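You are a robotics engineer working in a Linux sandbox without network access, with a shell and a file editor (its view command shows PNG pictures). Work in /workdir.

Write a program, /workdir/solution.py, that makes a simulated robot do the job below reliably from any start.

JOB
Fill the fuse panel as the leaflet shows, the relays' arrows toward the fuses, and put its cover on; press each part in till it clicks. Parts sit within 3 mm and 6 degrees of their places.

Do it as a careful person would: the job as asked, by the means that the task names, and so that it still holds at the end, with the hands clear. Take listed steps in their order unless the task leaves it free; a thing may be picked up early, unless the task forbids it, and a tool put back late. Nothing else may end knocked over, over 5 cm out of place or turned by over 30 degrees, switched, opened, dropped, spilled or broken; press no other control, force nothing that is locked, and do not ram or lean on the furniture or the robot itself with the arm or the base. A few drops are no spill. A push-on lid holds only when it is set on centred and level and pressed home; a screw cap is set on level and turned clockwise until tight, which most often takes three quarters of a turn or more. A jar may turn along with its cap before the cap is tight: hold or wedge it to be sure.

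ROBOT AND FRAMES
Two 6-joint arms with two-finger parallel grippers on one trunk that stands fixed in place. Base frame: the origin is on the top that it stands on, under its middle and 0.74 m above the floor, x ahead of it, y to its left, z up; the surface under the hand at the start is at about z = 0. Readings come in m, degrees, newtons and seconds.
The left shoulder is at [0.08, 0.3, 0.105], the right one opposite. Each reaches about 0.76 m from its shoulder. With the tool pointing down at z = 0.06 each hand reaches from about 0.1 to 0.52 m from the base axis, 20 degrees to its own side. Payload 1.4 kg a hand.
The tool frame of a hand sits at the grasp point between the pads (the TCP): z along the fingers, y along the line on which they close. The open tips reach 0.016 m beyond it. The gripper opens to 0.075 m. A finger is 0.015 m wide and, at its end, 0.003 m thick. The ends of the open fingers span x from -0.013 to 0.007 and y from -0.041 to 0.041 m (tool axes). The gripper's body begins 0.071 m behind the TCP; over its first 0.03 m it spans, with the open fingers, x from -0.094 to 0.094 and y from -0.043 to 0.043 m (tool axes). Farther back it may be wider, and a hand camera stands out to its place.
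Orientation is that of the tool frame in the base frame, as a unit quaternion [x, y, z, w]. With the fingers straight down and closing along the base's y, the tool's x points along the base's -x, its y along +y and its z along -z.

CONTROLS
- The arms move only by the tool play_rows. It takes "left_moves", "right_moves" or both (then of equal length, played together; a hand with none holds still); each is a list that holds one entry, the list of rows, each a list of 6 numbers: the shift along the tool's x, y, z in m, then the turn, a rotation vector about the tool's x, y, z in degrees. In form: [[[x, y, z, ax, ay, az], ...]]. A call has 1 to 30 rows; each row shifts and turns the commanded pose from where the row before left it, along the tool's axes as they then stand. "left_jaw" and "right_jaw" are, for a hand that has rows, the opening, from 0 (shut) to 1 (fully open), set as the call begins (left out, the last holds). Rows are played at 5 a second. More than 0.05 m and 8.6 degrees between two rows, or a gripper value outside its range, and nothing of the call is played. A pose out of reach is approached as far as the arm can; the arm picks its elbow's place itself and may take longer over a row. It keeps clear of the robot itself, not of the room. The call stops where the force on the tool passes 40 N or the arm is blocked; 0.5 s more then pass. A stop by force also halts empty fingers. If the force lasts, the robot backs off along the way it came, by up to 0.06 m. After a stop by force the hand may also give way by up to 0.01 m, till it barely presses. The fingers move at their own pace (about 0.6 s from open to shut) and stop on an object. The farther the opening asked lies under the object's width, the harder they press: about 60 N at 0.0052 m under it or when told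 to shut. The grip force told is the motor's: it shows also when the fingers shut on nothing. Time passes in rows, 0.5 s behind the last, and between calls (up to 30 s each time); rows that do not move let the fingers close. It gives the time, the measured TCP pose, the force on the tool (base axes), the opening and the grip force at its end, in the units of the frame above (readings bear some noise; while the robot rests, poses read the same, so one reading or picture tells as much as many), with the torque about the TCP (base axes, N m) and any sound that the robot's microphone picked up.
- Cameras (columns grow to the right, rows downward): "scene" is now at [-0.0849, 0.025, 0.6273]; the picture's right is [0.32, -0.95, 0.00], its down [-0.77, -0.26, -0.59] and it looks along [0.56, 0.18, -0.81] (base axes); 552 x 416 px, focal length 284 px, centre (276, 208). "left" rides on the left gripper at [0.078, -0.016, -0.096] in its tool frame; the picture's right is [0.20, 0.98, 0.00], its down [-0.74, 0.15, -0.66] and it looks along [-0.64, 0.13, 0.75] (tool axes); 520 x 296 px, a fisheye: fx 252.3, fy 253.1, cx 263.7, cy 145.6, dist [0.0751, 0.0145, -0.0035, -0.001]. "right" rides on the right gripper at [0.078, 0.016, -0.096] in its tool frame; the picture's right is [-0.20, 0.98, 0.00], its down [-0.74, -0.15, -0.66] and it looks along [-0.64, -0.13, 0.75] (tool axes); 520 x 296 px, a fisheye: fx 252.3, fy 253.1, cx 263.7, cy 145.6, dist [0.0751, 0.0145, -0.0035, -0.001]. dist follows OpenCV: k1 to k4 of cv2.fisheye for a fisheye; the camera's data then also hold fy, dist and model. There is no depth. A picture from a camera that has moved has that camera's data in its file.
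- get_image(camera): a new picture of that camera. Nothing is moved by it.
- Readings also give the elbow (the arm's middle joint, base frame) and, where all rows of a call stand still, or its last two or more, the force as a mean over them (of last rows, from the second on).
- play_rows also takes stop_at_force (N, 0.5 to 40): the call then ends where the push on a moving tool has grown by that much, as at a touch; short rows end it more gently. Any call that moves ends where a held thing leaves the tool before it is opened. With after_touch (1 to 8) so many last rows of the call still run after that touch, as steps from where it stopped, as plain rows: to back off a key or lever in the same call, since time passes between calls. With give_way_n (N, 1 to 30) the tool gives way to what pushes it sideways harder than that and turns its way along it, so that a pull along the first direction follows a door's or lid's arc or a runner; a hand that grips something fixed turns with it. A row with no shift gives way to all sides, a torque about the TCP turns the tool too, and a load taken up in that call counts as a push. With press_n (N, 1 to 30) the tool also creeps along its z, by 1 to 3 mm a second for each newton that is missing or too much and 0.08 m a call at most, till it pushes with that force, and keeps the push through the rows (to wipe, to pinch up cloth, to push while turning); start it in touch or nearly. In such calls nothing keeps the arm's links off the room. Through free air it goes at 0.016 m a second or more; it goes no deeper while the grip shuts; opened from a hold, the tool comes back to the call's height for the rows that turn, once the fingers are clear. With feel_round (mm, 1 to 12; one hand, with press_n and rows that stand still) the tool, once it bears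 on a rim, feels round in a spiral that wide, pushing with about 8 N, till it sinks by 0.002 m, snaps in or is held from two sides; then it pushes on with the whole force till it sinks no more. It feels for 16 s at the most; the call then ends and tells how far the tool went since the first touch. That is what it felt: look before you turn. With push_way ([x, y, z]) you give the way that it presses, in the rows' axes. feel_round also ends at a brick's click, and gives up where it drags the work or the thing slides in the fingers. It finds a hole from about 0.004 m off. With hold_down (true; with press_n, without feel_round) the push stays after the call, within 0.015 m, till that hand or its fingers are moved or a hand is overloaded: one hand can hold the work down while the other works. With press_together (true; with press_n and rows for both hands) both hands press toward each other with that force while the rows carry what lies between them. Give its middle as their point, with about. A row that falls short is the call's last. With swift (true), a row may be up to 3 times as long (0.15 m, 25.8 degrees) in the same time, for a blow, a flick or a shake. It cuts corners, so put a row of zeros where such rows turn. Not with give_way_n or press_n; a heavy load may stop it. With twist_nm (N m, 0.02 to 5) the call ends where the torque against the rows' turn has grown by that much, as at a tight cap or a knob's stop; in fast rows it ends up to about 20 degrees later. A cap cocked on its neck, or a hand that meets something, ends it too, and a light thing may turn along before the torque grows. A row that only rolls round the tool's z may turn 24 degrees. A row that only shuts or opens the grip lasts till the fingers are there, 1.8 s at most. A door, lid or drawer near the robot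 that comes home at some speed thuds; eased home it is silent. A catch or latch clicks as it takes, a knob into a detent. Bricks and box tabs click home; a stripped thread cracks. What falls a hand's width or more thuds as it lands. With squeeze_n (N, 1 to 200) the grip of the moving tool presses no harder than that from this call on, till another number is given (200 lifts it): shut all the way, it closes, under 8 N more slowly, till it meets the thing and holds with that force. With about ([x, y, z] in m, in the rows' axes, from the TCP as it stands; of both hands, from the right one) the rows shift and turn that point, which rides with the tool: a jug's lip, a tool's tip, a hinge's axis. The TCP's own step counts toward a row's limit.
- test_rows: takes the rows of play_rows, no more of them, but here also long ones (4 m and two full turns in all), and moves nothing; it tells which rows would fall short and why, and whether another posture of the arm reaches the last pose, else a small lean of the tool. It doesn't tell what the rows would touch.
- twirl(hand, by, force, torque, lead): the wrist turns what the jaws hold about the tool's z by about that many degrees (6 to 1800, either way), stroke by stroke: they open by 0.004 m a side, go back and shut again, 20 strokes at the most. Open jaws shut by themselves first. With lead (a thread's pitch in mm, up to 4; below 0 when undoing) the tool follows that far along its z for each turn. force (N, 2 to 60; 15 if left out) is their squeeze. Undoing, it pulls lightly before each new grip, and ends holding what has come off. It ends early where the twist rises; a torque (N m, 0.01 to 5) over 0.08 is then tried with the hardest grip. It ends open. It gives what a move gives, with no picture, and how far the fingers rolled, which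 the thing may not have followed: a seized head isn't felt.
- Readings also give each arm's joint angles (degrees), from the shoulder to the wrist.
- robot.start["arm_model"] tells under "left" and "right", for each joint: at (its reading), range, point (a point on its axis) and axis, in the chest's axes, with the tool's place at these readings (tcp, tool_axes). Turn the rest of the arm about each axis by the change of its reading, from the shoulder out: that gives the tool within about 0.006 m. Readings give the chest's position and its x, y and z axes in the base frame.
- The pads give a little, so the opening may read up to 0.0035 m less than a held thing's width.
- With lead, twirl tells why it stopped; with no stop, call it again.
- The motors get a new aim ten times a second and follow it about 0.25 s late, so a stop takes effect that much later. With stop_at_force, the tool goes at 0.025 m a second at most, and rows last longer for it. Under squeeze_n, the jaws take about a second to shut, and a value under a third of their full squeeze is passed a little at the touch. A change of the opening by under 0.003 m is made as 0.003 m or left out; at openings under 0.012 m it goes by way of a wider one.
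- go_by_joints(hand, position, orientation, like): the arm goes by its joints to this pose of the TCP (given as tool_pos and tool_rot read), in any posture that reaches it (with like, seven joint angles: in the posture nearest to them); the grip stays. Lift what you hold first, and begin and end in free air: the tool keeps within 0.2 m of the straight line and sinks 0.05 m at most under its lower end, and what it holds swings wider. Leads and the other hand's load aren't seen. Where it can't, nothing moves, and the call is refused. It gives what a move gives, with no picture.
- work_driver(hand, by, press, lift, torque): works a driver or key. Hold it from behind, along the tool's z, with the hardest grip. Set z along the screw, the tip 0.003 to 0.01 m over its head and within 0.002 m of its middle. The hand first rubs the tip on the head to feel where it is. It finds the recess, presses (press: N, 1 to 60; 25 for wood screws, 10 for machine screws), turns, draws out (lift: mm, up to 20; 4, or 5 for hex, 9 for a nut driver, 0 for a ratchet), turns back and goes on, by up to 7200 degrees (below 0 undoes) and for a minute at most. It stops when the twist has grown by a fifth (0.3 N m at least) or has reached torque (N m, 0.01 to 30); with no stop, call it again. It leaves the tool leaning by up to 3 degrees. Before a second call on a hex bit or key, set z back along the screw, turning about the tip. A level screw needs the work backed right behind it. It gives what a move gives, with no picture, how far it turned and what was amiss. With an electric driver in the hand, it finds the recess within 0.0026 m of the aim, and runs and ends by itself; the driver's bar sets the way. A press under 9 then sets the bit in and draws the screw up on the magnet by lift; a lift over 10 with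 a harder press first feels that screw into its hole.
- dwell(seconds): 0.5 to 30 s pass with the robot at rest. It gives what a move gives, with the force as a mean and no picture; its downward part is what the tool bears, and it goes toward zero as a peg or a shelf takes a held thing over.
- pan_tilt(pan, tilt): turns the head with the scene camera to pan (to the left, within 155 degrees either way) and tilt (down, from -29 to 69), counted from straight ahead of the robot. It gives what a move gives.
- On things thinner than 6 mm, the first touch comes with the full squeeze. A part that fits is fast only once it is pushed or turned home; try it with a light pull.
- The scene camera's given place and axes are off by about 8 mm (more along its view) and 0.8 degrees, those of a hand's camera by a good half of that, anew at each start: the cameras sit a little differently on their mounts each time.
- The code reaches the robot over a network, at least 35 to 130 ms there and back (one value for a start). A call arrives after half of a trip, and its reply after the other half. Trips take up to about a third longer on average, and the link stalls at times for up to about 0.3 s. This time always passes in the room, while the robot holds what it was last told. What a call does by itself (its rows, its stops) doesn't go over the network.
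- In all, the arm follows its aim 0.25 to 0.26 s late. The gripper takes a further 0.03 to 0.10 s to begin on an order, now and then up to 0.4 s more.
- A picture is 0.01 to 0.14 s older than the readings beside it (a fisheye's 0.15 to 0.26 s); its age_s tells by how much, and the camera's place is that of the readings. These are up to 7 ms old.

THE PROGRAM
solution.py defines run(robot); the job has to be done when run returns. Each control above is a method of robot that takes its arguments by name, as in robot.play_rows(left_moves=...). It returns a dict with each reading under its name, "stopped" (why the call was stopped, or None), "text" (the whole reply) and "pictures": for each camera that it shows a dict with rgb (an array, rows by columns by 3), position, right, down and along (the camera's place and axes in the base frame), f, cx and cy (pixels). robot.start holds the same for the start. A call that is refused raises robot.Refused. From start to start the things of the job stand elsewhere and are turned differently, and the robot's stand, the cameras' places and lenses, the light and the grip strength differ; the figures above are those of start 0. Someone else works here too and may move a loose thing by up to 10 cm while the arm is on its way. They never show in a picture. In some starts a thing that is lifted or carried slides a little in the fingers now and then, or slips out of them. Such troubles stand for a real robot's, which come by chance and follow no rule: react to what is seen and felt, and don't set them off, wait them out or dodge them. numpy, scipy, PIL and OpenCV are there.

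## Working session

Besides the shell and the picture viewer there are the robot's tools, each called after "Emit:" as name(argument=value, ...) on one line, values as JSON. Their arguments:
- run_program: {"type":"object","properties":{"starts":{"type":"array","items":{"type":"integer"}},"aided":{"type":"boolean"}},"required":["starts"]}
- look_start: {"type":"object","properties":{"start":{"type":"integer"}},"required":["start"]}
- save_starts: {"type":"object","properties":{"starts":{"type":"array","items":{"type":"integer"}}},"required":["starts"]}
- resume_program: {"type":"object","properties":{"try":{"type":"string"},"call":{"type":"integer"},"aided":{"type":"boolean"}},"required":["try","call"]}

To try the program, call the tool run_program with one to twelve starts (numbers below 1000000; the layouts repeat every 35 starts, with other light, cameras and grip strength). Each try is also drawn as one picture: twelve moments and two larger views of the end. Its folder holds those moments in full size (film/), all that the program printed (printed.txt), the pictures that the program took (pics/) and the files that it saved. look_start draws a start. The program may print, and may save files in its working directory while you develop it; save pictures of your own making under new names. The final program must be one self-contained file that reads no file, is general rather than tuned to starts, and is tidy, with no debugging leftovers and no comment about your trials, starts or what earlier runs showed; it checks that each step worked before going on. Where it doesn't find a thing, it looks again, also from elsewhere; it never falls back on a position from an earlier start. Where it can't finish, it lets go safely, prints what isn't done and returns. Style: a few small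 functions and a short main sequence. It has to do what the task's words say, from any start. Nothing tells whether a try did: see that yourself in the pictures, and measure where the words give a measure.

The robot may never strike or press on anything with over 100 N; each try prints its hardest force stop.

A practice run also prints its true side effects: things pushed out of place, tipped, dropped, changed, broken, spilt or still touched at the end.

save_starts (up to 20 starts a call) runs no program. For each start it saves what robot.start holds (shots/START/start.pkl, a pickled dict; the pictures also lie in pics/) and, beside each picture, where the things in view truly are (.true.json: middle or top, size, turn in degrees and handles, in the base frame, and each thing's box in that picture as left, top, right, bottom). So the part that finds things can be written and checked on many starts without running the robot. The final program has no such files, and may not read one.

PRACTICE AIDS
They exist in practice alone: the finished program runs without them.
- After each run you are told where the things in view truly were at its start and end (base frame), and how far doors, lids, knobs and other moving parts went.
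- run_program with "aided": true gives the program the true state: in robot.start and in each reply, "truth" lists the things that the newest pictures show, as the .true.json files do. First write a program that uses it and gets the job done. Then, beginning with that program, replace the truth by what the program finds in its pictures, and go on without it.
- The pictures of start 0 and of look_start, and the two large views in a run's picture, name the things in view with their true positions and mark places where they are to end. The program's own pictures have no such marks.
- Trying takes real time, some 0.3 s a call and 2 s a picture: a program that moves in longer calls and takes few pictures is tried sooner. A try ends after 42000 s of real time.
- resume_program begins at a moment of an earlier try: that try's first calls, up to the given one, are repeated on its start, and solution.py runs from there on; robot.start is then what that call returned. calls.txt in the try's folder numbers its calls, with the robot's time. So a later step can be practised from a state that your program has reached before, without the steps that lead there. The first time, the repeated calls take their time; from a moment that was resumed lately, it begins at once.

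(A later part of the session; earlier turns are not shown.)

```bash
cd /workdir && cat src/40_arm.py src/90_main.py; cat dev/d1.py; cat build.py; cat L.sh
```

```text
# ---------------------------------------------------------------- the arms

JOINT_AXES = (Z, Y, Y, Y, X, Z)
LINKS = np.array([[0, 0, 0], [20, 0, 105], [0, 0, 264], [245, 0, 60], [0, 0, -74], [0, 0, 0]]) * MM
FLANGE = pose([-44 * MM, 0, -166.3 * MM], np.diag([-1., 1, -1]))
JOINT_RANGE = np.array([[-145, -85, -85, -175, -85, -115], [170, 115, 83, -5, 85, 115]]) * DEG
FRICTION = np.array([0.3, 1.0, 0.8, 0.68, 0.67, 0.6]) * DEG
STIFFNESS = np.array([80, 80, 80, 10, 10, 10])
BACKLASH = np.array([0.16, 0.06, 0, 0.02, 0.08, 0.08]) * DEG
# What is to be learnt of an arm: joint offsets, sag, joint scale errors, and the shifts of its camera and its base.
FLAW_GUESS = np.r_[np.zeros(6), np.array([0, 0.02, 0.18, 0.34, 0.3, 0.15]) * DEG, np.repeat([0, -0.003], 3), np.zeros(9)]
FLAW_SPREAD = np.r_[np.array([0.7, 0.7, 0.7, 2.2, 1.7, 2.5, 0.01, 0.04, 0.05, 0.08, 0.25, 0.15]) * DEG, np.full(6, 0.004),
                    np.array([3.5, 3.5, 7]) * MM, np.full(3, 0.4 * DEG), np.array([12, 8, 6]) * MM]
HOME_SAG = np.array([3, 0, -3.5]) * MM
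FULL_OPENING = 75 * MM
TIP = 16 * MM
COVER_WEIGHT = 3.3


class Arm:
    """One arm. Joint angles named q are true ones; read, aim and sent (the aim plus the burden) are in the motors' own terms."""

    def __init__(self, robot, name):
        self.robot, self.name = robot, name
        self.side = 1 if name == 'left' else -1
        axes = np.array([[0.2 * self.side, 0.98, 0], [-0.74, 0.15 * self.side, -0.66], [-0.64, 0.13 * self.side, 0.75]])
        self.mount = pose([0.078, -0.016 * self.side, -0.096], Rotation.from_matrix(axes.T).as_matrix())
        self.flaws, self.sightings = FLAW_GUESS.copy(), []
        self.load, self.width, self.tables, self.heard = None, 0, [], ''
        self.lens = robot.get_image(camera=name)['pictures'][name]
        self.note(robot.start)
        self.aim = self.sent = self.read
        self.anchored = False
        self.home, self.home_spot = self.read, robot.start[name + '_tool_pos'] + HOME_SAG

    @property
    def base(self):
        return np.array([0.06, 0.3 * self.side, 0]) + self.flaws[24:]

    def chain(self, q):
        """The frames of the six joints and of the tool."""
        frames = [pose(self.base)]
        for j, (link, axis) in enumerate(zip(LINKS, JOINT_AXES)):
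            frames.append(frames[-1] @ pose(link, turn(axis, q[..., j])))
        return frames[1:] + [frames[-1] @ FLANGE]

    def tool_at(self, q):
        return self.chain(q)[-1]

    def solve(self, tool):
        """Joint angles for tool poses, and how far they stay from the joints' ends (below 0: out of reach)."""
        wrist = tool @ inv(FLANGE)
        spot = wrist[..., :3, 3] - self.base
        q1 = heading(spot)
        rest = turn(Z, -q1) @ wrist[..., :3, :3]
        pitch = wrap(np.arctan2(rest[..., 0, 2], rest[..., 2, 2]) + 0.5) - 0.5
        q5 = -np.arcsin(np.clip(rest[..., 1, 2], -1, 1))
        q6 = np.arctan2(rest[..., 1, 0], rest[..., 1, 1])
        out = norm(spot[..., :2]) - LINKS[1, 0] - LINKS[4, 2] * np.sin(pitch)
        up = spot[..., 2] - LINKS[1, 2] - LINKS[4, 2] * np.cos(pitch)
        upper, fore = LINKS[2, 2], norm(LINKS[3])
        cosine = (out ** 2 + up ** 2 - upper ** 2 - fore ** 2) / (2 * upper * fore)
        bend = np.arccos(np.clip(cosine, -1, 1))
        q2 = np.arctan2(out, up) - np.arctan2(fore * np.sin(bend), upper + fore * np.cos(bend))
        q3 = bend - np.arctan2(LINKS[3, 0], LINKS[3, 2])
        q = np.stack([q1, q2, q3, pitch - q2 - q3, q5, q6], -1)
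        room = np.minimum(q - JOINT_RANGE[0], JOINT_RANGE[1] - q).min(-1)
        return q, np.minimum(room, np.minimum(bend - 15 * DEG, (norm(spot[..., :2]) - 0.07) * 5))

    def weight_torques(self, q):
        frames = self.chain(q)
        masses = ((frames[2][..., :3, 3], 1.2, 2), (frames[3][..., :3, 3], 1.0, 3),
                  (place(frames[6], [[0, 0, -0.1]])[..., 0, :], 1.0, 6))
        return np.stack([sum(mass * (np.cross(spot - frames[j][..., :3, 3], -9.8 * Z) * (frames[j][..., :3, :3] @ axis)).sum(-1)
                             for spot, mass, borne_by in masses if j < borne_by)
                         for j, axis in enumerate(JOINT_AXES)], -1)

    def misreading(self, q, way, flaws):
        """By how much the true joint angles exceed the read ones."""
        return (flaws[..., :6] + flaws[..., 6:12] * self.weight_torques(q)
                + flaws[..., 12:18] * (q - JOINT_RANGE.mean(0)) - BACKLASH * way)

    def tool_with(self, flaws, read, way):
        return pose(flaws[..., 24:] - self.flaws[24:]) @ self.tool_at(read + self.misreading(read, way, flaws))

    def as_read(self, q, way):
        return q - self.misreading(q - self.flaws[:6], way, self.flaws)

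    @property
    def way(self):
        """The side on which each joint leans against its friction."""
        return np.tanh((self.aim - self.read) / 0.003)

    @property
    def q(self):
        return self.read + self.misreading(self.read, self.way, self.flaws)

    @property
    def tool(self):
        return self.tool_at(self.q)

    @property
    def eye(self):
        """The camera's pose in the tool frame."""
        return self.mount @ twist(self.flaws[18:24])

    def note(self, reply):
        self.reply, self.heard = reply, self.heard + reply['text']
        axes = Rotation.from_quat(reply[self.name + '_tool_rot']).as_matrix()
        self.read = self.solve(pose(reply[self.name + '_tool_pos'] + self.flaws[24:], axes))[0]
        self.opening = reply[self.name + '_opening']

    def look(self):
        view = View(self.robot.get_image(camera=self.name)['pictures'][self.name], self.tool @ self.eye)
        self.tables += [colour for colour in [table_colour(view)] if colour is not None]
        view.table = np.median(self.tables[-25:] or [150 * TABLE_TONE], 0)
        return view

    def anchor(self):
        """Make the commanded pose known, by a joint move to where the arm already is; tell whether that worked."""
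        aim, sent = self.read, self.read + self.burden(self.read)
        tool = pose(-self.flaws[24:]) @ self.tool_at(sent)
        try:
            self.note(self.robot.go_by_joints(hand=self.name, position=tool[:3, 3].tolist(), like=self.reply[self.name + '_joint angles'],
                                              orientation=Rotation.from_matrix(tool[:3, :3]).as_quat().tolist()))
        except self.robot.Refused:
            log('NOANCHOR', self.name)  #DEV
            return False
        self.aim, self.sent, self.anchored = aim, sent, True
        return True

    def rows(self, aims):
        tools = self.tool_at(aims)
        return untwist(inv(tools[:-1]) @ tools[1:]) / np.repeat([1, DEG], 3)

    def objection(self, path, onward):
        """What the robot itself says against a path and a few postures after it, such as meeting its body; empty if nothing."""
        some = np.unique(np.linspace(0, len(path) - 1, 30 - len(onward)).round().astype(int))
        aims = np.r_[[self.sent], self.as_read(np.r_[path[some], onward], 0)]
        try:
            text = self.robot.test_rows(**{self.name + '_moves': [self.rows(aims).tolist()]})['text']
        except self.robot.Refused as refusal:
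            return f'refused: {refusal}'
        return text if 'fall short' in text else ''

    def send(self, aims, opening=None):
        """Play the rows that lead the motors' aim through these joint angles."""
        aims = np.array(aims)
        path = np.r_[[self.sent], aims + self.burden(aims)]
        while True:
            rows = self.rows(path)
            long = np.flatnonzero((norm(rows[:, :3]) > 0.049) | (norm(rows[:, 3:]) > 8.5))
            if not len(long):
                break
            path = np.insert(path, long + 1, (path[long] + path[long + 1]) / 2, axis=0)
        jaw = {} if opening is None else {self.name + '_jaw': float(np.clip(opening / FULL_OPENING, 0, 1))}
        for first in range(0, len(rows), 30):
            self.note(self.robot.play_rows(**{self.name + '_moves': [rows[first:first + 30].tolist()]}, **jaw))
            if self.reply['stopped'] or 'out of reach' in self.reply['text']:
                self.aim, self.sent, self.anchored = self.read, self.read, False
                if self.reply['stopped']:
                    raise Stopped(f'the {self.name} arm was stopped: {self.reply["stopped"]}')
                raise OutOfReach(f'the {self.name} arm fell short')
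        self.aim, self.sent = aims[-1], path[-1]

    def yielding(self, q, point, force):
        """How far the soft joints have to be aimed past a posture for a point of the tool to exert a force."""
        frames = self.chain(q)
        spot = place(frames[-1], [point])[..., 0, :]
        return np.stack([(np.cross(spot - frame[..., :3, 3], force) * (frame[..., :3, :3] @ axis)).sum(-1)
                         for frame, axis in zip(frames, JOINT_AXES)], -1) / STIFFNESS

    def burden(self, q):
        """How far the joints have to be aimed past a posture to bear the load."""
        if self.load and self.load.shape is COVER:
            return self.yielding(q, self.load.middle, COVER_WEIGHT * Z)
        return 0

    def follow(self, path, opening=None, extra=0):
        """Move through true joint angles, aiming past them by what friction holds back."""
        ways, way, last = [], np.sign(self.way), self.q
        for q in path:
            moves = np.abs(q - last) > 0.05 * DEG
            way, last = np.where(moves, np.sign(q - last), way), np.where(moves, q, last)
            ways.append(way)
        self.send(self.as_read(np.array(path), np.array(ways)) + FRICTION * ways + extra, opening)

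    def line(self, goal, step=12 * MM, start=None):
        """Joint angles along the straight way to a tool pose."""
        start = self.tool if start is None else start
        change = untwist(inv(start) @ goal)
        count = int(max(norm(change[:3]) / step, norm(change[3:]) / (step * 3))) + 1
        q, room = self.solve(start @ twist(np.outer(np.arange(1, count + 1) / count, change)))
        if room.min() < -2 * DEG:
            raise OutOfReach(f'the {self.name} arm cannot reach along its way')
        return q

    def move(self, goal, step=12 * MM):
        self.follow(self.line(goal, step))

    def settle(self, goal, tolerance=1 * MM):
        """Move to a tool pose, then nudge the joints that friction has left short of it."""
        self.move(goal)
        for _ in range(4):
            if norm(self.tool[:3, 3] - goal[:3, 3]) < tolerance:
                break
            error = self.solve(goal)[0] - self.q
            aim = np.where(np.sign(error) == np.sign(self.way), self.aim + 0.8 * error, self.read + 0.6 * error + np.sign(error) * FRICTION)
            aim = np.where(np.abs(error) < 0.15 * DEG, self.aim, aim)
            aim = self.read + np.clip(aim - self.read, -2.5 * FRICTION, 2.5 * FRICTION)
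            self.send([(aim + self.aim) / 2, aim, aim])

    def back_off(self, shift):
        """Draw back in a straight line, as far as the arm can."""
        if not self.anchored:
            self.anchor()
        for share in (1, 0.7, 0.4):
            with contextlib.suppress(OutOfReach):
                return self.move(pose(share * shift) @ self.tool, 8 * MM)

    def grip(self, opening):
        self.send([self.aim] * 4, opening)

    def lean(self, tools, point, forces):
        """Pass through tool poses while a point of the tool exerts these forces. Tells whether a click was heard."""
        q = self.solve(tools)[0] + np.zeros((len(forces), 1))
        self.heard = ''
        try:
            self.follow(q, extra=self.yielding(q, point, forces))
        except Stopped:
            # The jolt of a part that snaps home may stop the arm.
            if not self.clicked():
                raise
        return self.clicked()

    def clicked(self):
        sounds = re.findall(r'\b(snap|click|pop)', self.heard)
        return bool(sounds) and sounds[-1] != 'pop'


def glide(start, goal, pace=6 * DEG):
    """Joint angles along the straight way in joint space, slowing toward the end."""
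    count = int(np.abs(goal - start).max() / pace) + 1
    shares = np.r_[np.arange(1, count), count - 0.35, count] / count
    return start + np.outer(shares, goal - start)


def calibrate(arms, panel):
    """Fit the arms' flaws and the panel's place to all sightings of the panel."""
    corners = grid((-60, 40), (-70, 70), [0]) * MM

    def misses(trials):
        panels = pose(trials[:, :3], turn(Z, trials[:, 3]))[:, None]
        errors = [(trials[:, 2:3] - PANEL_TOP) / (0.3 * MM), (trials[:, :2] - panel[:2, 3]) / 0.05]
        for arm, flaws in zip(arms, np.split(trials[:, 4:], 2, axis=1)):
            home = arm.tool_with(flaws, arm.home, 0)[:, :3, 3] - arm.home_spot
            errors += [(flaws - FLAW_GUESS) / FLAW_SPREAD, home / (2.5 * MM)]
            if arm.sightings:
                read, way, seen = (np.array(column) for column in zip(*arm.sightings))
                expected = inv(arm.tool_with(flaws[:, None], read, way) @ arm.mount @ twist(flaws[:, None, 18:24])) @ panels
                errors.append((place(expected, corners) - place(seen, corners)).reshape(len(trials), -1) / (0.8 * MM))
        return np.concatenate(errors, 1)

    guess = np.r_[panel[:3, 3], heading(panel[:3, 0]), arms[0].flaws, arms[1].flaws]
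    best = fit(misses, guess, np.full(len(guess), 1e-6), 8)
    arms[0].flaws, arms[1].flaws = np.split(best[4:], 2)
    return pose(best[:3], turn(Z, best[3]))


# ---------------------------------------------------------------- the job

def find_panel(room):
    """Find the panel roughly with the head's camera."""
    for arm in room.arms:
        room.park(arm)
    for pan, tilt in ((0, 48), (15, 45), (-15, 45), (0, 58), (0, 38)):
        room.robot.pan_tilt(pan=pan, tilt=tilt)
        room.robot.dwell(seconds=0.5)
        view = View(room.robot.get_image(camera='scene')['pictures']['scene'])
        score, frame, _ = match_labels(view, pose([0.33, 0, PANEL_TOP]), (160, 320))
        log('panel', score, frame[:3, 3] * 1000)  #DEV
        if score > 5:
            return frame
    raise Trouble('the panel is not to be seen')


def survey(room):
    """Learn the arms' flaws at the panel, then map the table with the hands' cameras."""
    room.panel = find_panel(room)
    room.lost = room.panel[:3, 3]
    # Until they are seen, the leaflet and the cover get a wide berth.
    room.furniture = [Box.spanning((200, 400), (-100, 350), (-42, 260)).at(room.panel),
                      Box.spanning((120, 450), (-450, -100), (-42, 40)).at(room.panel)]
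    for arm in room.arms:
        learn_arm(room, arm)
    spots = place(room.panel, grid(np.arange(-0.32, 0.32, 0.025), np.arange(-0.55, 0.56, 0.025), [-0.03]))
    spots = spots[gap_to(POLE + [PANEL_BOXES[0].at(room.panel), room.furniture[0]], spots[:, None]) > 0]
    views = [view for arm in room.arms[::-1] for view in sweep(room, arm, spots[spots[:, 1] * arm.side > -0.01])]
    room.furniture = []
    evidence = [Evidence(view, room.fixed()) for view in views]
    room.furniture = find_furniture(room, evidence)
    cover = find_cover(room, evidence, Box.spanning((-100, 300), (-500, -100), (-40, -40)).at(room.panel))
    room.loose = [cover] if cover else []
    room.table = find_table(room, evidence)
    evidence.clear()
    find_parts(room, [Evidence(view, room.fixed()) for view in views])
    log('found', *[thing.kind for thing in room.loose])  #DEV


def persist(room, step, row, tries=20):
    """Repeat a step, clearing up after each mishap, until all places of a row are filled."""
    mishap, left = False, tries
    while not all(socket in room.seated for socket in row):
        if not left:
            raise Trouble('a part would not go into its place')
        count = len(room.seated)
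        try:
            if mishap:
                recover(room)
            mishap = False
            step(room, row)
        except Trouble as trouble:
            log('TROUBLE', trouble, room.robot.t)  #DEV
            room.setbacks.append(room.lost)
            mishap = True
        left = tries if len(room.seated) > count else left - 1
        if len(room.seated) > count: progress(room)  #DEV


def report(room, trouble):
    missing = [f'{socket.kind} in row {i + 1}' for i, row in enumerate(ROWS) for socket in row if socket not in room.seated]
    print(f'Not finished, as {trouble}. Not in place:', ', '.join(missing + ['the cover']))


def stand_clear(room):
    """Lay down whatever is still held, and take the hands out of the way."""
    for _ in range(3):
        with contextlib.suppress(Trouble):
            recover(room)
            for arm in room.arms:
                room.park(arm)
            return


def run(robot):
    room = Room(robot)
    try:
        survey(room)
        for row in ROWS:
            persist(room, fill, row)
        persist(room, cover_up, [RIM])
    except Trouble as trouble:
        report(room, trouble)
    stand_clear(room)
import json as _json
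CFG = _json.load(open('/workdir/dev/cfg.json')); DATA = []
class Enough(Exception): pass
def progress(room):
    keep(room, f'k{len(room.seated)}'); log('=== seated', len(room.seated), 'cpu', int(_time.process_time())); CFG['n'] -= 1
    if CFG['n'] <= 0: raise Enough()
_lean = Arm.lean
def _quiet(a, *r):
    a.pushing = 1
    try: return _lean(a, *r)
    finally: a.pushing = 0
Arm.lean = _quiet
def _logsend(a, aims, *r, **k):
    _send(a, aims, *r, **k); DATA.append((a.name, a.read, a.aim, a.reply[a.name + '_wrist_force'], a.reply[a.name + '_torque']))
    if np.abs(a.aim - a.read).max() > 2.5 * DEG and not getattr(a, 'pushing', 0): log('LEAN', a.name, len(aims), (a.aim - a.read) / DEG, a.read / DEG)
Arm.send = _logsend
def begin(robot):
    import glob
    start = robot.start
    if start['time'] == 0:
        room = Room(robot); survey(room); keep(room, 'k'); return room
    t0 = start['time']; c = [(abs(float(f.split('/')[-1].split('_')[0]) - t0) + 1000 * abs(float(f.split('_')[-2]) - start['left_tool_pos'][0]) + 1000 * abs(float(f.split('_')[-1]) - start['right_tool_pos'][0]), f) for f in glob.glob('/workdir/states/*')]
    assert min(c)[0] < 3, min(c)
    room = restore(robot, min(c)[1])
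    if room.lost is None: room.lost = room.panel[:3, 3]
    return room
_insert = insert
def insert(room, arm, socket):
    keep(room, f'i{len(room.seated)}'); log('insert', arm.name, SOCKETS.index(socket), 'axis', closing_axis(inv(arm.load.frame)))
    if CFG.get('stop_at_insert'): raise Enough()
    return _insert(room, arm, socket)
def run(robot):
    robot = Spy(robot); room = begin(robot)
    try:
        for arm in room.arms:
            if arm.load and arm.load.kind == 'cover': close(room, arm)
        for i in CFG.get('rows', (0, 1, 2)): persist(room, fill, ROWS[i], CFG.get('tries', 14))
        if CFG.get('cover'): log('=== cover'); persist(room, cover_up, [RIM], CFG.get('tries', 14))
    except Trouble as t: log('GAVE UP', t)
    except Enough: pass
    finally: _pk.dump(DATA, open('data.pk', 'wb'))
    stand_clear(room)
    log('END', len(room.seated), robot.t, 'cpu', int(_time.process_time()), 'MB', __import__('resource').getrusage(0).ru_maxrss // 1024)
import glob,sys
src=''.join(open(f).read() for f in sorted(glob.glob('/workdir/src/*.py')))
clean=''.join(l for l in src.splitlines(True) if not l.rstrip().endswith('#DEV'))
open('/workdir/core.py','w').write(clean)
if sys.argv[1:]==['final']: src=clean
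if len(sys.argv)>1:
    if sys.argv[1]!='final': src+='\n\n'+open('/workdir/dev/hooks.py').read()+'\n\n'+open(f'/workdir/dev/{sys.argv[1]}.py').read()
    open('/workdir/solution.py','w').write(src)
L () { grep -v -e labels -e ' kept ' runs/$1_start$2/log.txt | awk -F'[][]' -v a=$3 -v b=$4 '$2>=a && $2<=b' | cut -c1-${5:-150}; }
S () { ls runs/$1_start$2/s*.jpg | awk -F'/s' -v a=$3 -v b=$4 '{n=substr($NF,1,4)+0; if(n>=a&&n<=b) print}'; }
```

```bash
cd /workdir && cat src/50_room.py src/60_survey.py
```

```text
# ---------------------------------------------------------------- keeping clear

# Sections of a finger in millimetres: z, then its span along x and its thickness.
FINGER = np.array([[-71, -90, 8, 20], [-55, -60, 10, 26], [-40, -45, 10, 22], [-20, -32, 8, 13],
                   [-10, -25, 7.5, 8.5], [0, -18, 7, 6], [16, -6, 6, 3]])
FINGER_LEVELS = (16, 12, 8, 4, 0, -5, -10, -20, -30, -40, -50, -60, -71)
HAND_BOXES = [Box.spanning((-94, 8), (-43, 43), (-87, -71)), Box.spanning((0, 96), (-30, 30), (-118, -84))]
POLE = [Box.spanning((-75, 20), (-48, 48), (0, 700)), Box.spanning((-85, 25), (-55, 55), (0, 40))]
# The panel's body, its screw ears, its plug and the cable to the plug.
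PANEL_BOXES = [Box.spanning((-90, 81), (-110.5, 110.5), (-40, 3)), Box.spanning((-12, 12), (-130, 130), (-40, -34)),
               Box.spanning((115, 141), (71, 112), (-40, -14)), Box.spanning((80, 128), (42, 71), (-40, -14))]
BASE_BOXES = [Box.spanning((-50, 50), (-50, 50), (0, 160)), Box.spanning((-45, 45), (-105, 105), (0, 8))]


def finger_section(z):
    return [np.interp(z, FINGER[:, 0], FINGER[:, i]) for i in (1, 2, 3)]


def hand_points(opening):
    """Points on the fingers, the gripper's body and the camera, in the tool frame."""
    points = []
    for z in FINGER_LEVELS:
        low, high, thick = finger_section(z)
        xs = np.linspace(low, high, int((high - low) / (6 if z > -12 else 16)) + 2)
        inner = opening / MM / 2
        points.append(grid(xs, (-inner - thick, -inner, inner, inner + thick), [z]) * MM)
    shell = grid((-1, -0.5, 0, 0.5, 1), (-1, 0, 1), (-1, 1))
    return np.concatenate(points + [place(box.frame, shell * box.half) for box in HAND_BOXES])


def hand_boxes(opening):
    boxes = list(HAND_BOXES)
    for near, far in zip(FINGER_LEVELS, FINGER_LEVELS[1:]):
        low, high, thick = finger_section((near + far) / 2)
        boxes += [Box.spanning((low, high), side * (opening / MM / 2 + np.array([0, thick])), (far, near)) for side in (-1, 1)]
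    return boxes


# Balls that cover the links: the joint that carries them, their place and their radius.
ARM_BALLS = ([(0, (0, 0, 35), 48), (0, (10, 0, 100), 55)] + [(1, (0, 0, z), 45) for z in (60, 110, 160, 210, 264)]
             + [(2, (x, 0, 60), 38) for x in (20, 70, 120, 170, 210)] + [(3, (0, 0, 0), 45), (4, (0, 0, 0), 45)]
             + [(5, (0, 0, -35), 36), (5, (0, 0, -65), 36)])
BALL_RADII = np.array([radius for _, _, radius in ARM_BALLS]) * MM


def arm_balls(frames):
    return np.concatenate([place(frames[joint], [np.array(spot) * MM]) for joint, spot, _ in ARM_BALLS], -2)


def gap_to(boxes, points, radii=0):
    """The least distance from each set of points to the boxes, counted up to 5 cm."""
    gaps = np.full(points.shape[:-2], 0.05)
    middle = points.mean(-2)
    extent = (norm(points - middle[..., None, :]) + radii).max(-1)
    for box in boxes:
        near = box.distance(middle) - extent < gaps
        gaps[near] = np.minimum(gaps[near], (box.distance(points[near]) - radii).min(-1))
    return gaps


def ball_gap(points, radii, balls, ball_radii):
    return ((norm(points[..., :, None, :] - balls[..., None, :, :]) - ball_radii).min(-1) - radii).min(-1)


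class Room:
    """What is known of the table, and how to move over it without touching anything."""

    def __init__(self, robot):
        self.robot = robot
        self.arms = [Arm(robot, 'left'), Arm(robot, 'right')]
        self.panel = self.table = self.lost = None
        self.furniture = []
        self.loose, self.seated, self.setbacks = [], {}, []
        self.random = np.random.default_rng(0)

    def other(self, arm):
        return self.arms[arm is self.arms[0]]

    def things(self):
        return self.loose + list(self.seated.values())

    def setbacks_at(self, spot):
        return sum(norm((spot - other)[:2]) < 22 * MM for other in self.setbacks)

    def fixed(self):
        panel = [] if self.panel is None else [box.at(self.panel) for box in PANEL_BOXES]
        return POLE + panel + self.furniture + [box.at(pose(arm.base)) for arm in self.arms for box in BASE_BOXES]

    def boxes(self, skip=None):
        return self.fixed() + [box for thing in self.things() if thing is not skip for box in thing.boxes]

    def gap(self, arm, q, opening=None, skip=None, alone=False, loaded=True):
        """How near the arm comes to anything in each of these postures."""
        frames = arm.chain(q)
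        shape = hand_points(arm.opening if opening is None else opening)
        if arm.load and loaded:
            shape = np.r_[shape, place(arm.load.frame, arm.load.shape.hull)]
        hand, balls, boxes = place(frames[-1], shape), arm_balls(frames), self.boxes(skip)
        gaps = [gap_to(boxes, hand), (hand[..., 2] + 4 * MM * (shape[:, 2] > 0)).min(-1), gap_to(boxes, balls[:, 5:], BALL_RADII[5:]),
                (balls[:, 5:, 2] - BALL_RADII[5:]).min(-1), ball_gap(hand[:, ::5], 0.01, balls[:, :7], BALL_RADII[:7])]
        if not alone:
            other = self.other(arm)
            theirs = arm_balls(other.chain(other.q))
            gaps += [ball_gap(balls, BALL_RADII, theirs, BALL_RADII), ball_gap(hand[:, ::5], 0, theirs, BALL_RADII),
                     gap_to([box.at(other.tool) for box in hand_boxes(other.opening) + (other.load.boxes if other.load else [])], hand)]
        return np.min(gaps, 0)

    def routes(self, arm, goal, wanted):
        """Lists of postures that lead to the goal with room to spare, the shortest first."""
        start = arm.q
        ends = np.array([start, goal])
        end_gaps, end_spots = self.gap(arm, ends), arm.tool_at(ends)[:, :3, 3]

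        def free(a, b):
            path = glide(a, b, 2.5 * DEG)
            away = norm(arm.tool_at(path)[:, None, :3, 3] - end_spots)
            return (self.gap(arm, path) >= np.minimum(wanted, (end_gaps - 2 * MM + 0.2 * away).min(-1))).all()

        if free(start, goal):
            yield [start, goal]
        for spread in (8, 20, 45):
            shares = self.random.uniform(-0.1, 1.1, (150, 1)).clip(0, 1)
            vias = start + shares * (goal - start) + (self.random.normal(0, 1, (150, 6)) - [0, 1, 0.5, 0, 0, 0]) * spread * DEG
            again, room = arm.solve(arm.tool_at(vias))
            vias = vias[(room > 0) & (norm(again - vias) < 1e-3)]
            vias = sorted(vias[self.gap(arm, vias) > wanted], key=lambda q: norm(q - start) + norm(q - goal))[:25]
            firsts = []
            for via in vias:
                if free(start, via):
                    if free(via, goal):
                        yield [start, via, goal]
                        break
                    firsts.append(via)
            lasts = [via for via in vias if free(via, goal)]
            yield from itertools.islice(([start, a, b, goal] for a in firsts[:5] for b in lasts[:5] if free(a, b)), 1)

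    def reach(self, arm, goal, opening=None, wanted=25 * MM, onward=np.zeros((0, 6))):
        """Move to a posture if there is a free way to it and from it onward; tell whether there was."""
        if opening is not None and abs(opening - arm.opening) > 4 * MM:
            arm.anchor()
            arm.grip(opening)
        for stops in itertools.islice(self.routes(arm, goal, wanted), 3):
            arm.anchor()
            path = np.concatenate([glide(a, b) for a, b in zip(stops, stops[1:])])
            objection = arm.objection(path, onward)
            if not objection:
                with contextlib.suppress(OutOfReach):
                    arm.follow(path, opening)
                return np.abs(arm.q - goal).max() < 3 * DEG
            if 'no clear posture' in objection:
                break
        return False

    def travel(self, arm, goal, opening=None):
        if not any(self.reach(arm, goal, opening, wanted * MM) for wanted in (25, 15, 8)):
            raise Trouble(f'no free way for the {arm.name} arm')

    def park(self, arm):
        aside = np.array([75 * arm.side, -8, -5, -25, 0, 0]) * DEG
        if np.abs(arm.q - aside).max() > 8 * DEG:
            self.travel(arm, aside)

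    def viewpoints(self, arm, target, distances, count=3000):
        """Random postures in which the hand's camera has the target in clear view beside the fingertips."""
        toward = unit(self.random.normal(0, 0.55, (count, 3)) * [1, 1, 0] - Z)
        across = unit(np.cross(toward, self.random.normal(0, 1, (count, 3))))
        rays = pose(target - toward * self.random.uniform(*distances, (count, 1)),
                    np.stack([across, np.cross(toward, across), toward], -1))
        tools = rays @ spin(X, self.random.uniform(-20, -12, count) * DEG) @ inv(arm.eye)
        q, room = arm.solve(tools)
        return q[room > 4 * DEG]

    def sharpness(self, arm, q, spots, opening):
        """For each posture and spot, the pixels per millimetre of table that the hand's camera gives; 0 if it is hidden."""
        lens = View(arm.lens, arm.eye)
        rays = lens.rays(grid(range(0, lens.rgb.shape[0], 4), range(0, lens.rgb.shape[1], 4))[:, ::-1])
        free = np.all([np.isinf(entry(box, arm.eye[:3, 3], rays)) for box in hand_boxes(opening)], 0)
        free = cv2.erode(free.reshape(lens.rgb.shape[0] // 4, -1).astype(np.float32), np.ones((7, 7)), borderValue=0)
        eyes = arm.tool_at(q) @ arm.eye
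        rays = spots - eyes[:, None, :3, 3]
        seen = sample(free, lens.project(rays @ eyes[:, :3, :3]) / 4) > 0.5
        for box in self.fixed():
            seen &= entry(box, eyes[:, None, :3, 3], rays) > 1
        return seen * -unit(rays)[..., 2] * lens.focal[0] * MM / norm(rays)

    def look(self, arm):
        """A picture of the hand's camera, with boxes around the parts of the robot that may show in it."""
        view = arm.look()
        view.screens = list(POLE)
        for one in self.arms:
            view.screens += [box.at(one.tool) for box in hand_boxes(one.opening)] + [box.at(pose(one.base)) for box in BASE_BOXES]
            view.screens += [Box(pose(ball), np.full(3, 0.8 * radius)) for ball, radius in zip(arm_balls(one.chain(one.q)), BALL_RADII)]
        return view

    def observe(self, arm, skip=None):
        """The evidence of a new picture, with all that is known to stand in the way."""
        return Evidence(self.look(arm), self.boxes(skip))


def sweep(room, arm, spots):
    """Views of a hand's camera that together show as many of these spots as it can see."""
    room.park(room.other(arm))
    choices = room.viewpoints(arm, spots[room.random.integers(len(spots), size=6000)], (0.2, 0.32), 6000)[:700]
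    choices = choices[room.gap(arm, choices, 0) > 0.035]
    worth, best, views = ramp(room.sharpness(arm, choices, spots, 0), 0.45, 0.95), np.zeros(len(spots)), []
    while len(choices):
        gains = np.maximum(worth - best, 0).sum(1)
        if gains.max() < 0.012 * len(spots):
            break
        pick = np.argmax(gains / (1 + 0.1 * norm(choices - arm.q)))
        if room.reach(arm, choices[pick], 0, 0.03):
            views.append(room.look(arm))
            best = np.maximum(best, worth[pick])
        worth[pick] = 0
    return views


def learn_arm(room, arm, count=9):
    """Look at the panel's labels from varied postures to learn the flaws of an arm."""
    room.park(room.other(arm))
    middle = place(room.panel, [LABELS.mean(0)])[0]
    choices = room.viewpoints(arm, middle, (0.16, 0.27))[:400]
    gaps, tried = room.gap(arm, choices, 0), []
    eyes = arm.tool_at(choices) @ arm.eye
    quality = -norm(eyes[:, :3, 3] - middle) / 0.1 - 3 * unit(middle - eyes[:, :3, 3])[:, 2]
    while len(arm.sightings) < count and len(tried) < 2 * count:
        unsure = len(arm.sightings) < 3
        novelty = np.min([norm(choices - q) for q in tried], 0) if tried else 0
        goal = choices[np.argmax(np.where(gaps > (0.045 if unsure else 0.03), quality + 2 * novelty, -9))]
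        tried.append(goal)
        if room.reach(arm, goal, 0, 0.04 if unsure else 0.025):
            sight(room, arm, unsure)
    if len(arm.sightings) < 5:
        raise Trouble(f'the {arm.name} camera cannot make out the panel')


def sight(room, arm, rough=False):
    """Take a picture of the panel and learn from it. Gives the view, placed by the labels, or None."""
    view = arm.look()
    if not sight_panel(view, room.panel, rough):
        return None
    arm.sightings.append((arm.read, arm.way, inv(view.frame) @ room.panel))
    room.panel, before = calibrate(room.arms, room.panel), room.panel
    view.frame = room.panel @ inv(before) @ view.frame
    return view


# ---------------------------------------------------------------- finding things

CELL = 2.5 * MM
CELLS = grid(np.arange(-48, 312) * CELL, np.arange(-310, 311) * CELL, [0]).reshape(360, 621, 3)


def overlay(evidence, points, names):
    """Maps of the table: for each name the mean over the views that show a point, and last their weight."""
    sums = np.zeros((len(names) + 1,) + points.shape[:-1], np.float32)
    for one in evidence:
        rough = one.view.shows(one.view.pixels(points[::8, ::8]), -20) & (norm(points[::8, ::8] - one.eye) < 0.45)
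        if rough.any():
            area = tuple(slice(max(8 * index.min() - 8, 0), 8 * index.max() + 8) for index in np.nonzero(rough))
            pixels, seen = one.in_sight(points[area])
            weight = seen * (0.04 * (one.eye[2] - points[area][..., 2]).clip(0) / norm(one.eye - points[area]) ** 3) ** 2
            sums[(slice(None),) + area] += [weight * one.read(name, pixels) for name in names] + [weight]
    return [*(sums[:-1] / (sums[-1] + 1e-5)), sums[-1]]


def match_outline(chart, half, region, yaws):
    """Where in a region of a map a rectangle stands out most from its surroundings; gives its frame and how clearly."""
    offsets, cells = grid(*[np.arange(-48, 49) * 2 * CELL] * 2, [0]), CELLS[::2, ::2]
    allowed, best = region.distance(cells) < 0.05, (np.eye(4), -1)
    for yaw in yaws:
        away = Box(spin(Z, yaw), np.append(half[:2], 1)).distance(offsets).reshape(97, 97)
        inside, ring = (away < 0) & (away > -0.04), (away > 0) & (away < 0.02)
        scores = allowed * cv2.filter2D(np.float32(chart[::2, ::2]), -1, inside / inside.sum() - ring / ring.sum())
        if scores.max() > best[1]:
            best = (pose(cells.reshape(-1, 3)[scores.argmax()], turn(Z, yaw)), scores.max())
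    return best


def nearest_views(evidence, point, count):
    """The views that show a point best."""
    around = point + grid(*[(-0.02, 0, 0.02)] * 2, [0])[None]
    worth = [one.in_sight(around)[1].mean() ** 3 * (one.eye - point)[2] / norm(one.eye - point) ** 3 for one in evidence]
    return [evidence[i] for i in np.argsort(worth)[::-1][:count] if worth[i] > 0]


def footprint(box):
    """Which cells of the map lie under a box."""
    mask = np.zeros(CELLS.shape[:2], np.uint8)
    corners = (box.corners() - CELLS[0, 0])[:, 1::-1] / CELL
    return cv2.fillConvexPoly(mask, cv2.convexHull(np.int32(corners * 16)), 1, shift=4) > 0


def plain_chart(evidence, level, known):
    """A map of what is neither bare table nor coloured nor one of the known boxes."""
    plain, weight = overlay(evidence, CELLS + level * Z, ['plain'])
    return np.where(weight > 1e-3, plain, 0.5) * ~np.any([footprint(Box(box.frame, box.half + 8 * MM)) for box in known], 0)


def find_block(evidence, chart, kind, region, yaws):
    """A tray or the cover, lying on the table somewhere in a region."""
    frame, clear = match_outline(chart, SHAPES[kind].half, region, yaws)
    thing = Thing(kind, frame @ pose(SHAPES[kind].length * Z) @ HEAD_UP)
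    for spread in (8, 3):
        thing.frame = refine(nearest_views(evidence, thing.middle, 6), thing, thing.frame, (spread, spread, 0, 0, 0, spread / 2))[0]
    return thing if clear > 0.3 else None


def find_furniture(room, evidence):
    """Boxes around the leaflet and the trays."""
    chart = plain_chart(evidence, 0, room.fixed()) * (place(inv(room.panel), CELLS)[..., 0] > 0.15)
    foot, _ = match_outline(chart, np.array([0.02, 0.213]), Box.spanning((190, 280), (-100, 300), (-40, -40)).at(room.panel), np.arange(-20, 21, 2) * DEG)
    foot = foot @ pose(-0.023 * X)
    boxes = [Box.spanning((0, 300), (-222, 222), (0, 60)).at(foot), Box.spanning((0, 80), (-222, 222), (0, 290)).at(foot @ spin(Y, 27 * DEG))]
    chart = plain_chart(evidence, 10 * MM, room.fixed())
    for kind, x, y in (('fuse tray', -10, 290), ('relay tray', -80, -305)):
        tray = find_block(evidence, chart, kind, Box.spanning((x, x), (y, y), (-40, -40)).at(room.panel), np.arange(-12, 13, 4) * DEG)
        boxes += tray.boxes if tray else []
    return boxes


def find_cover(room, evidence, region):
    return find_block(evidence, plain_chart(evidence, 15 * MM, room.fixed()), 'cover', region, np.arange(-90, 90, 4) * DEG)


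def find_table(room, evidence):
    """Which cells of the map lie on the table and within reach."""
    bare, weight = overlay(evidence, CELLS, ['bare'])
    bare = cv2.morphologyEx(np.uint8((bare > 0.7) & (weight > 1e-3)), cv2.MORPH_OPEN, np.ones((15, 15)))
    near = Box.spanning((-250, 200), (-450, 450), (0, 1)).at(room.panel)
    _, patches = cv2.connectedComponents(bare | footprint(near))
    ours = patches == patches[footprint(near)][0]
    hull = cv2.fillConvexPoly(np.zeros_like(bare), cv2.convexHull(cv2.findNonZero(np.uint8(ours))), 1)
    return (cv2.erode(hull, np.ones((13, 13)), borderValue=0) > 0) & np.any([norm(CELLS - arm.base) < 0.64 for arm in room.arms], 0)


def fit_part(evidence, kind, spot, level):
    """The part at rest on a level that best explains one view around a spot."""
    thing, shape = Thing(kind, None), SHAPES[kind]
    # On a side, on the next side, on its head, and upright.
    rests = [(spin(Y, 90 * DEG), shape.half[0]), (spin(X, 90 * DEG), shape.half[1]), (np.eye(4), shape.half[2]),
             (HEAD_UP, shape.half[2] if level else shape.length - shape.half[2])]
    trials, fits = grid(*[np.arange(-7, 8, 3.5) * MM] * 2, np.arange(24) * 15 * DEG), []
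    for rest, height in rests:
        middle = (level + height) * Z + evidence.view.on_level(evidence.view.pixels(spot), level + height) * [1, 1, 0]
        frames = pose(middle + trials * [1, 1, 0], turn(Z, trials[:, 2])) @ rest @ inv(shape.boxes[0].frame)
        scores = agreement([evidence], thing, frames).reshape(-1, 24)
        fits += [(scores[:, yaw].max(), frames[24 * scores[:, yaw].argmax() + yaw]) for yaw in range(24)
                 if scores[:, yaw].max() >= scores[:, [yaw - 1, (yaw + 1) % 24]].max()]
    fits = [refine([evidence], thing, frame, (2.5, 2.5, 0, 0, 0, 6), rounds=6, count=60) for _, frame in sorted(fits, key=lambda f: -f[0])[:8]]
    thing.frame, thing.score = max(fits, key=lambda f: f[1])
    thing.likeness = likeness([evidence], thing)
    if shape is RELAY:
        thing.kind = relay_kind(evidence, thing)
    return thing


def fit_leaning(evidence, thing):
    """Let a part take any attitude, if that explains several views much better than a rest does."""
    random, body = np.random.default_rng(0), inv(thing.shape.boxes[0].frame)
    middle = thing.middle
    trials = pose(middle + random.normal(0, 4 * MM, (6000, 3)), Rotation.random(6000, random_state=0).as_matrix()) @ body
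    scores = np.concatenate([agreement(evidence, thing, frames) for frames in np.split(trials, 6)])
    fits = [refine(evidence, thing, frame, (3, 3, 3, 12, 12, 12), rounds=8) for frame in [thing.frame, *trials[np.argsort(-scores)[:9]]]]
    frame, score = refine(evidence, thing, max(fits, key=lambda f: f[1])[0], (2, 2, 2, 5, 5, 5))
    resting, least = refine(evidence, thing, thing.frame, (2, 2, 1, 0, 0, 4))
    thing.frame = frame if score > least + 0.15 * abs(least) else resting


def relay_kind(evidence, thing):
    """Grey or white, by how light a relay's upper face is against the table around it."""
    spots, outward = thing.shape.faces
    upper = place(thing.frame, spots)[np.argsort(-outward @ thing.frame[2, :3])[:4]]
    angles = np.arange(24) * 15 * DEG
    pixels, seen = evidence.in_sight((thing.middle * [1, 1, 0] + 0.045 * turn(Z, angles) @ X)[None])
    bare = seen * evidence.read('bare', pixels) > 0.5
    table = np.median(evidence.read('light', pixels)[bare]) if bare.sum() > 3 else 0.45
    return 'white' if np.median(evidence.read('light', evidence.view.pixels(upper[None]))) > 1.12 * table else 'grey'


def family(kind):
    return 'grey' if kind == 'white' else kind


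def certain(thing):
    return thing.likeness > 0.75 and thing.score > 9


def find_parts(room, evidence, area=True):
    """Add to the room the missing parts that the views show in an area of the map."""
    levels = np.zeros(CELLS.shape[:2])
    for box in room.fixed():
        levels = np.maximum(levels, footprint(box) * (box.frame[2, 3] + box.half[2]))
    offsets = norm(grid(*[np.arange(-12, 13) * CELL] * 2)).reshape(25, 25)
    disc, ring = (np.float32(mask / mask.sum()) for mask in (offsets < 9 * MM, (offsets > 24 * MM) & (offsets < 30 * MM)))
    *charts, weight = overlay(evidence, CELLS + (levels + 8 * MM)[..., None] * Z, list(TONES))
    charts = dict(zip(TONES, charts), grey=overlay(evidence, CELLS + (levels + 22 * MM)[..., None] * Z, ['pale'])[0])
    free = room.table & area & (cv2.dilate(levels, np.ones((9, 9))) < 0.05) & (weight > 1e-3)
    for kind, chart in charts.items():
        count = sum(family(socket.kind) == kind for socket in SOCKETS) - sum(family(thing.kind) == kind for thing in room.things())
        scores, fits = free * cv2.filter2D(np.float32(chart), -1, disc - ring), []
        for box in [thing.boxes[0] for thing in room.things()] + [PANEL_BOXES[2].at(room.panel)] * (kind == 'grey'):
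            scores *= ~footprint(Box(box.frame, box.half + 5 * MM))
        while scores.max() > 0.2 and sum(map(certain, fits)) < count > (len(fits) - 3) / 2:
            cell = np.unravel_index(scores.argmax(), scores.shape)
            blob = (norm(CELLS - CELLS[cell]) < 17 * MM) * chart
            spot = (blob[..., None] * CELLS).sum((0, 1)) / blob.sum() + (levels[cell] + (22 if kind == 'grey' else 8) * MM) * Z
            tries = []
            for view in nearest_views(evidence, spot, 3):
                if not any(thing.likeness > 0.95 for thing in tries):
                    tries.append(fit_part(view, kind, spot, levels[cell]))
            if tries:
                fits.append(max(tries, key=lambda thing: thing.score))
                fits[-1].score *= scores[cell] / (1 + room.setbacks_at(spot))
                scores *= ~footprint(Box(fits[-1].boxes[0].frame, fits[-1].shape.half + 6 * MM))
                if any(family(other.kind) == kind and norm((other.middle - fits[-1].middle)[:2]) < 14 * MM for other in room.seated.values()):
                    fits.pop()
            scores *= norm(CELLS - CELLS[cell]) > 14 * MM
        room.loose += [thing for thing in sorted(fits, key=lambda thing: -thing.score) if thing.likeness > 0.62][:count]


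def inspect(room, thing):
    """Look closely at a part and its neighbours. Gives the part as it is seen now, or None if it is not there."""
    spot, thorough = thing.middle, room.setbacks_at(thing.middle) > 0
    arm = min(room.arms, key=lambda one: norm(one.base - spot))
    room.park(room.other(arm))
    for farthest in (0.2, 0.35):
        choices = room.viewpoints(arm, spot, (0.14, farthest), 5000)[:500]
        choices = choices[room.gap(arm, choices, 0) > 0.025]
        if len(choices) > 5:
            break
    else:
        raise Trouble('there is no view of a part')
    sharp = room.sharpness(arm, choices, spot + grid(*[(-0.018, 0, 0.018)] * 2, [0.008]), 0)
    worth = 4 * (sharp > 0).mean(1) + sharp.max(1) - 0.1 * norm(choices - arm.q)
    bearings, evidence = unit((arm.tool_at(choices) @ arm.eye)[:, :3, 3] - spot), []
    for _ in range(8):
        pick = worth.argmax()
        reached = room.reach(arm, choices[pick], 0, 0.02)
        worth -= 2 * ramp(bearings @ bearings[pick], 0.8 if reached else 0.97, 1)
        if not reached:
            continue
        view = room.look(arm)
        if thorough:
            sight_panel(view, room.panel, False)
        screens = [*room.seated.values(), *(other for other in room.loose if norm(other.middle - spot) > 0.06)]
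        evidence.append(Evidence(view, room.fixed() + [box for other in screens for box in other.boxes]))
        shown = [other for other in room.loose if other.kind != 'cover' and (other is thing or norm(other.middle - spot) < 0.06 and nearest_views(evidence, other.middle, 1))]
        room.loose = [other for other in room.loose if other not in shown]
        find_parts(room, evidence, norm(CELLS - spot) < 0.07)
        room.loose += [other for other in shown if norm(other.middle - spot) > 0.02 and other is not thing
                       and not any(norm(new.middle - other.middle) < 0.02 for new in room.loose)]
        near = [other for other in room.loose if family(other.kind) == family(thing.kind) and norm((other.middle - spot)[:2]) < 0.025]
        thing = min(near, key=lambda other: norm(other.middle - spot), default=thing)
        if len(evidence) == 3 or near and not thorough and thing.likeness > (0.8 if thing.shape is RELAY else 1):
            break
    if thing not in room.loose:
        return None
    if len(evidence) > 1:
        fit_leaning(evidence, thing)
    return thing


def search(room, kind, spot):
    """Sweep the table for a missing part, first around the spot where it may have got to."""
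    spots = CELLS[::10, ::10][room.table[::10, ::10]] + 0.01 * Z
    spots, known, views = spots[gap_to(room.fixed(), spots[:, None]) > 0], room.loose, []
    for area in filter(np.any, (norm((spots - spot)[:, :2]) < 0.15, spots[:, 1] > -0.01, spots[:, 1] < 0.01)):
        views += sweep(room, min(room.arms, key=lambda one: norm(one.base - spots[area].mean(0))), spots[area])
        room.loose = list(known)
        find_parts(room, [Evidence(view, room.boxes()) for view in views])
        found = [thing for thing in room.loose if family(thing.kind) == family(kind) and thing not in known]
        log('searched', kind, len(views), *[(thing.middle * 1000, thing.likeness, thing.score) for thing in found])  #DEV
        if any(map(certain, found)):
            return
```

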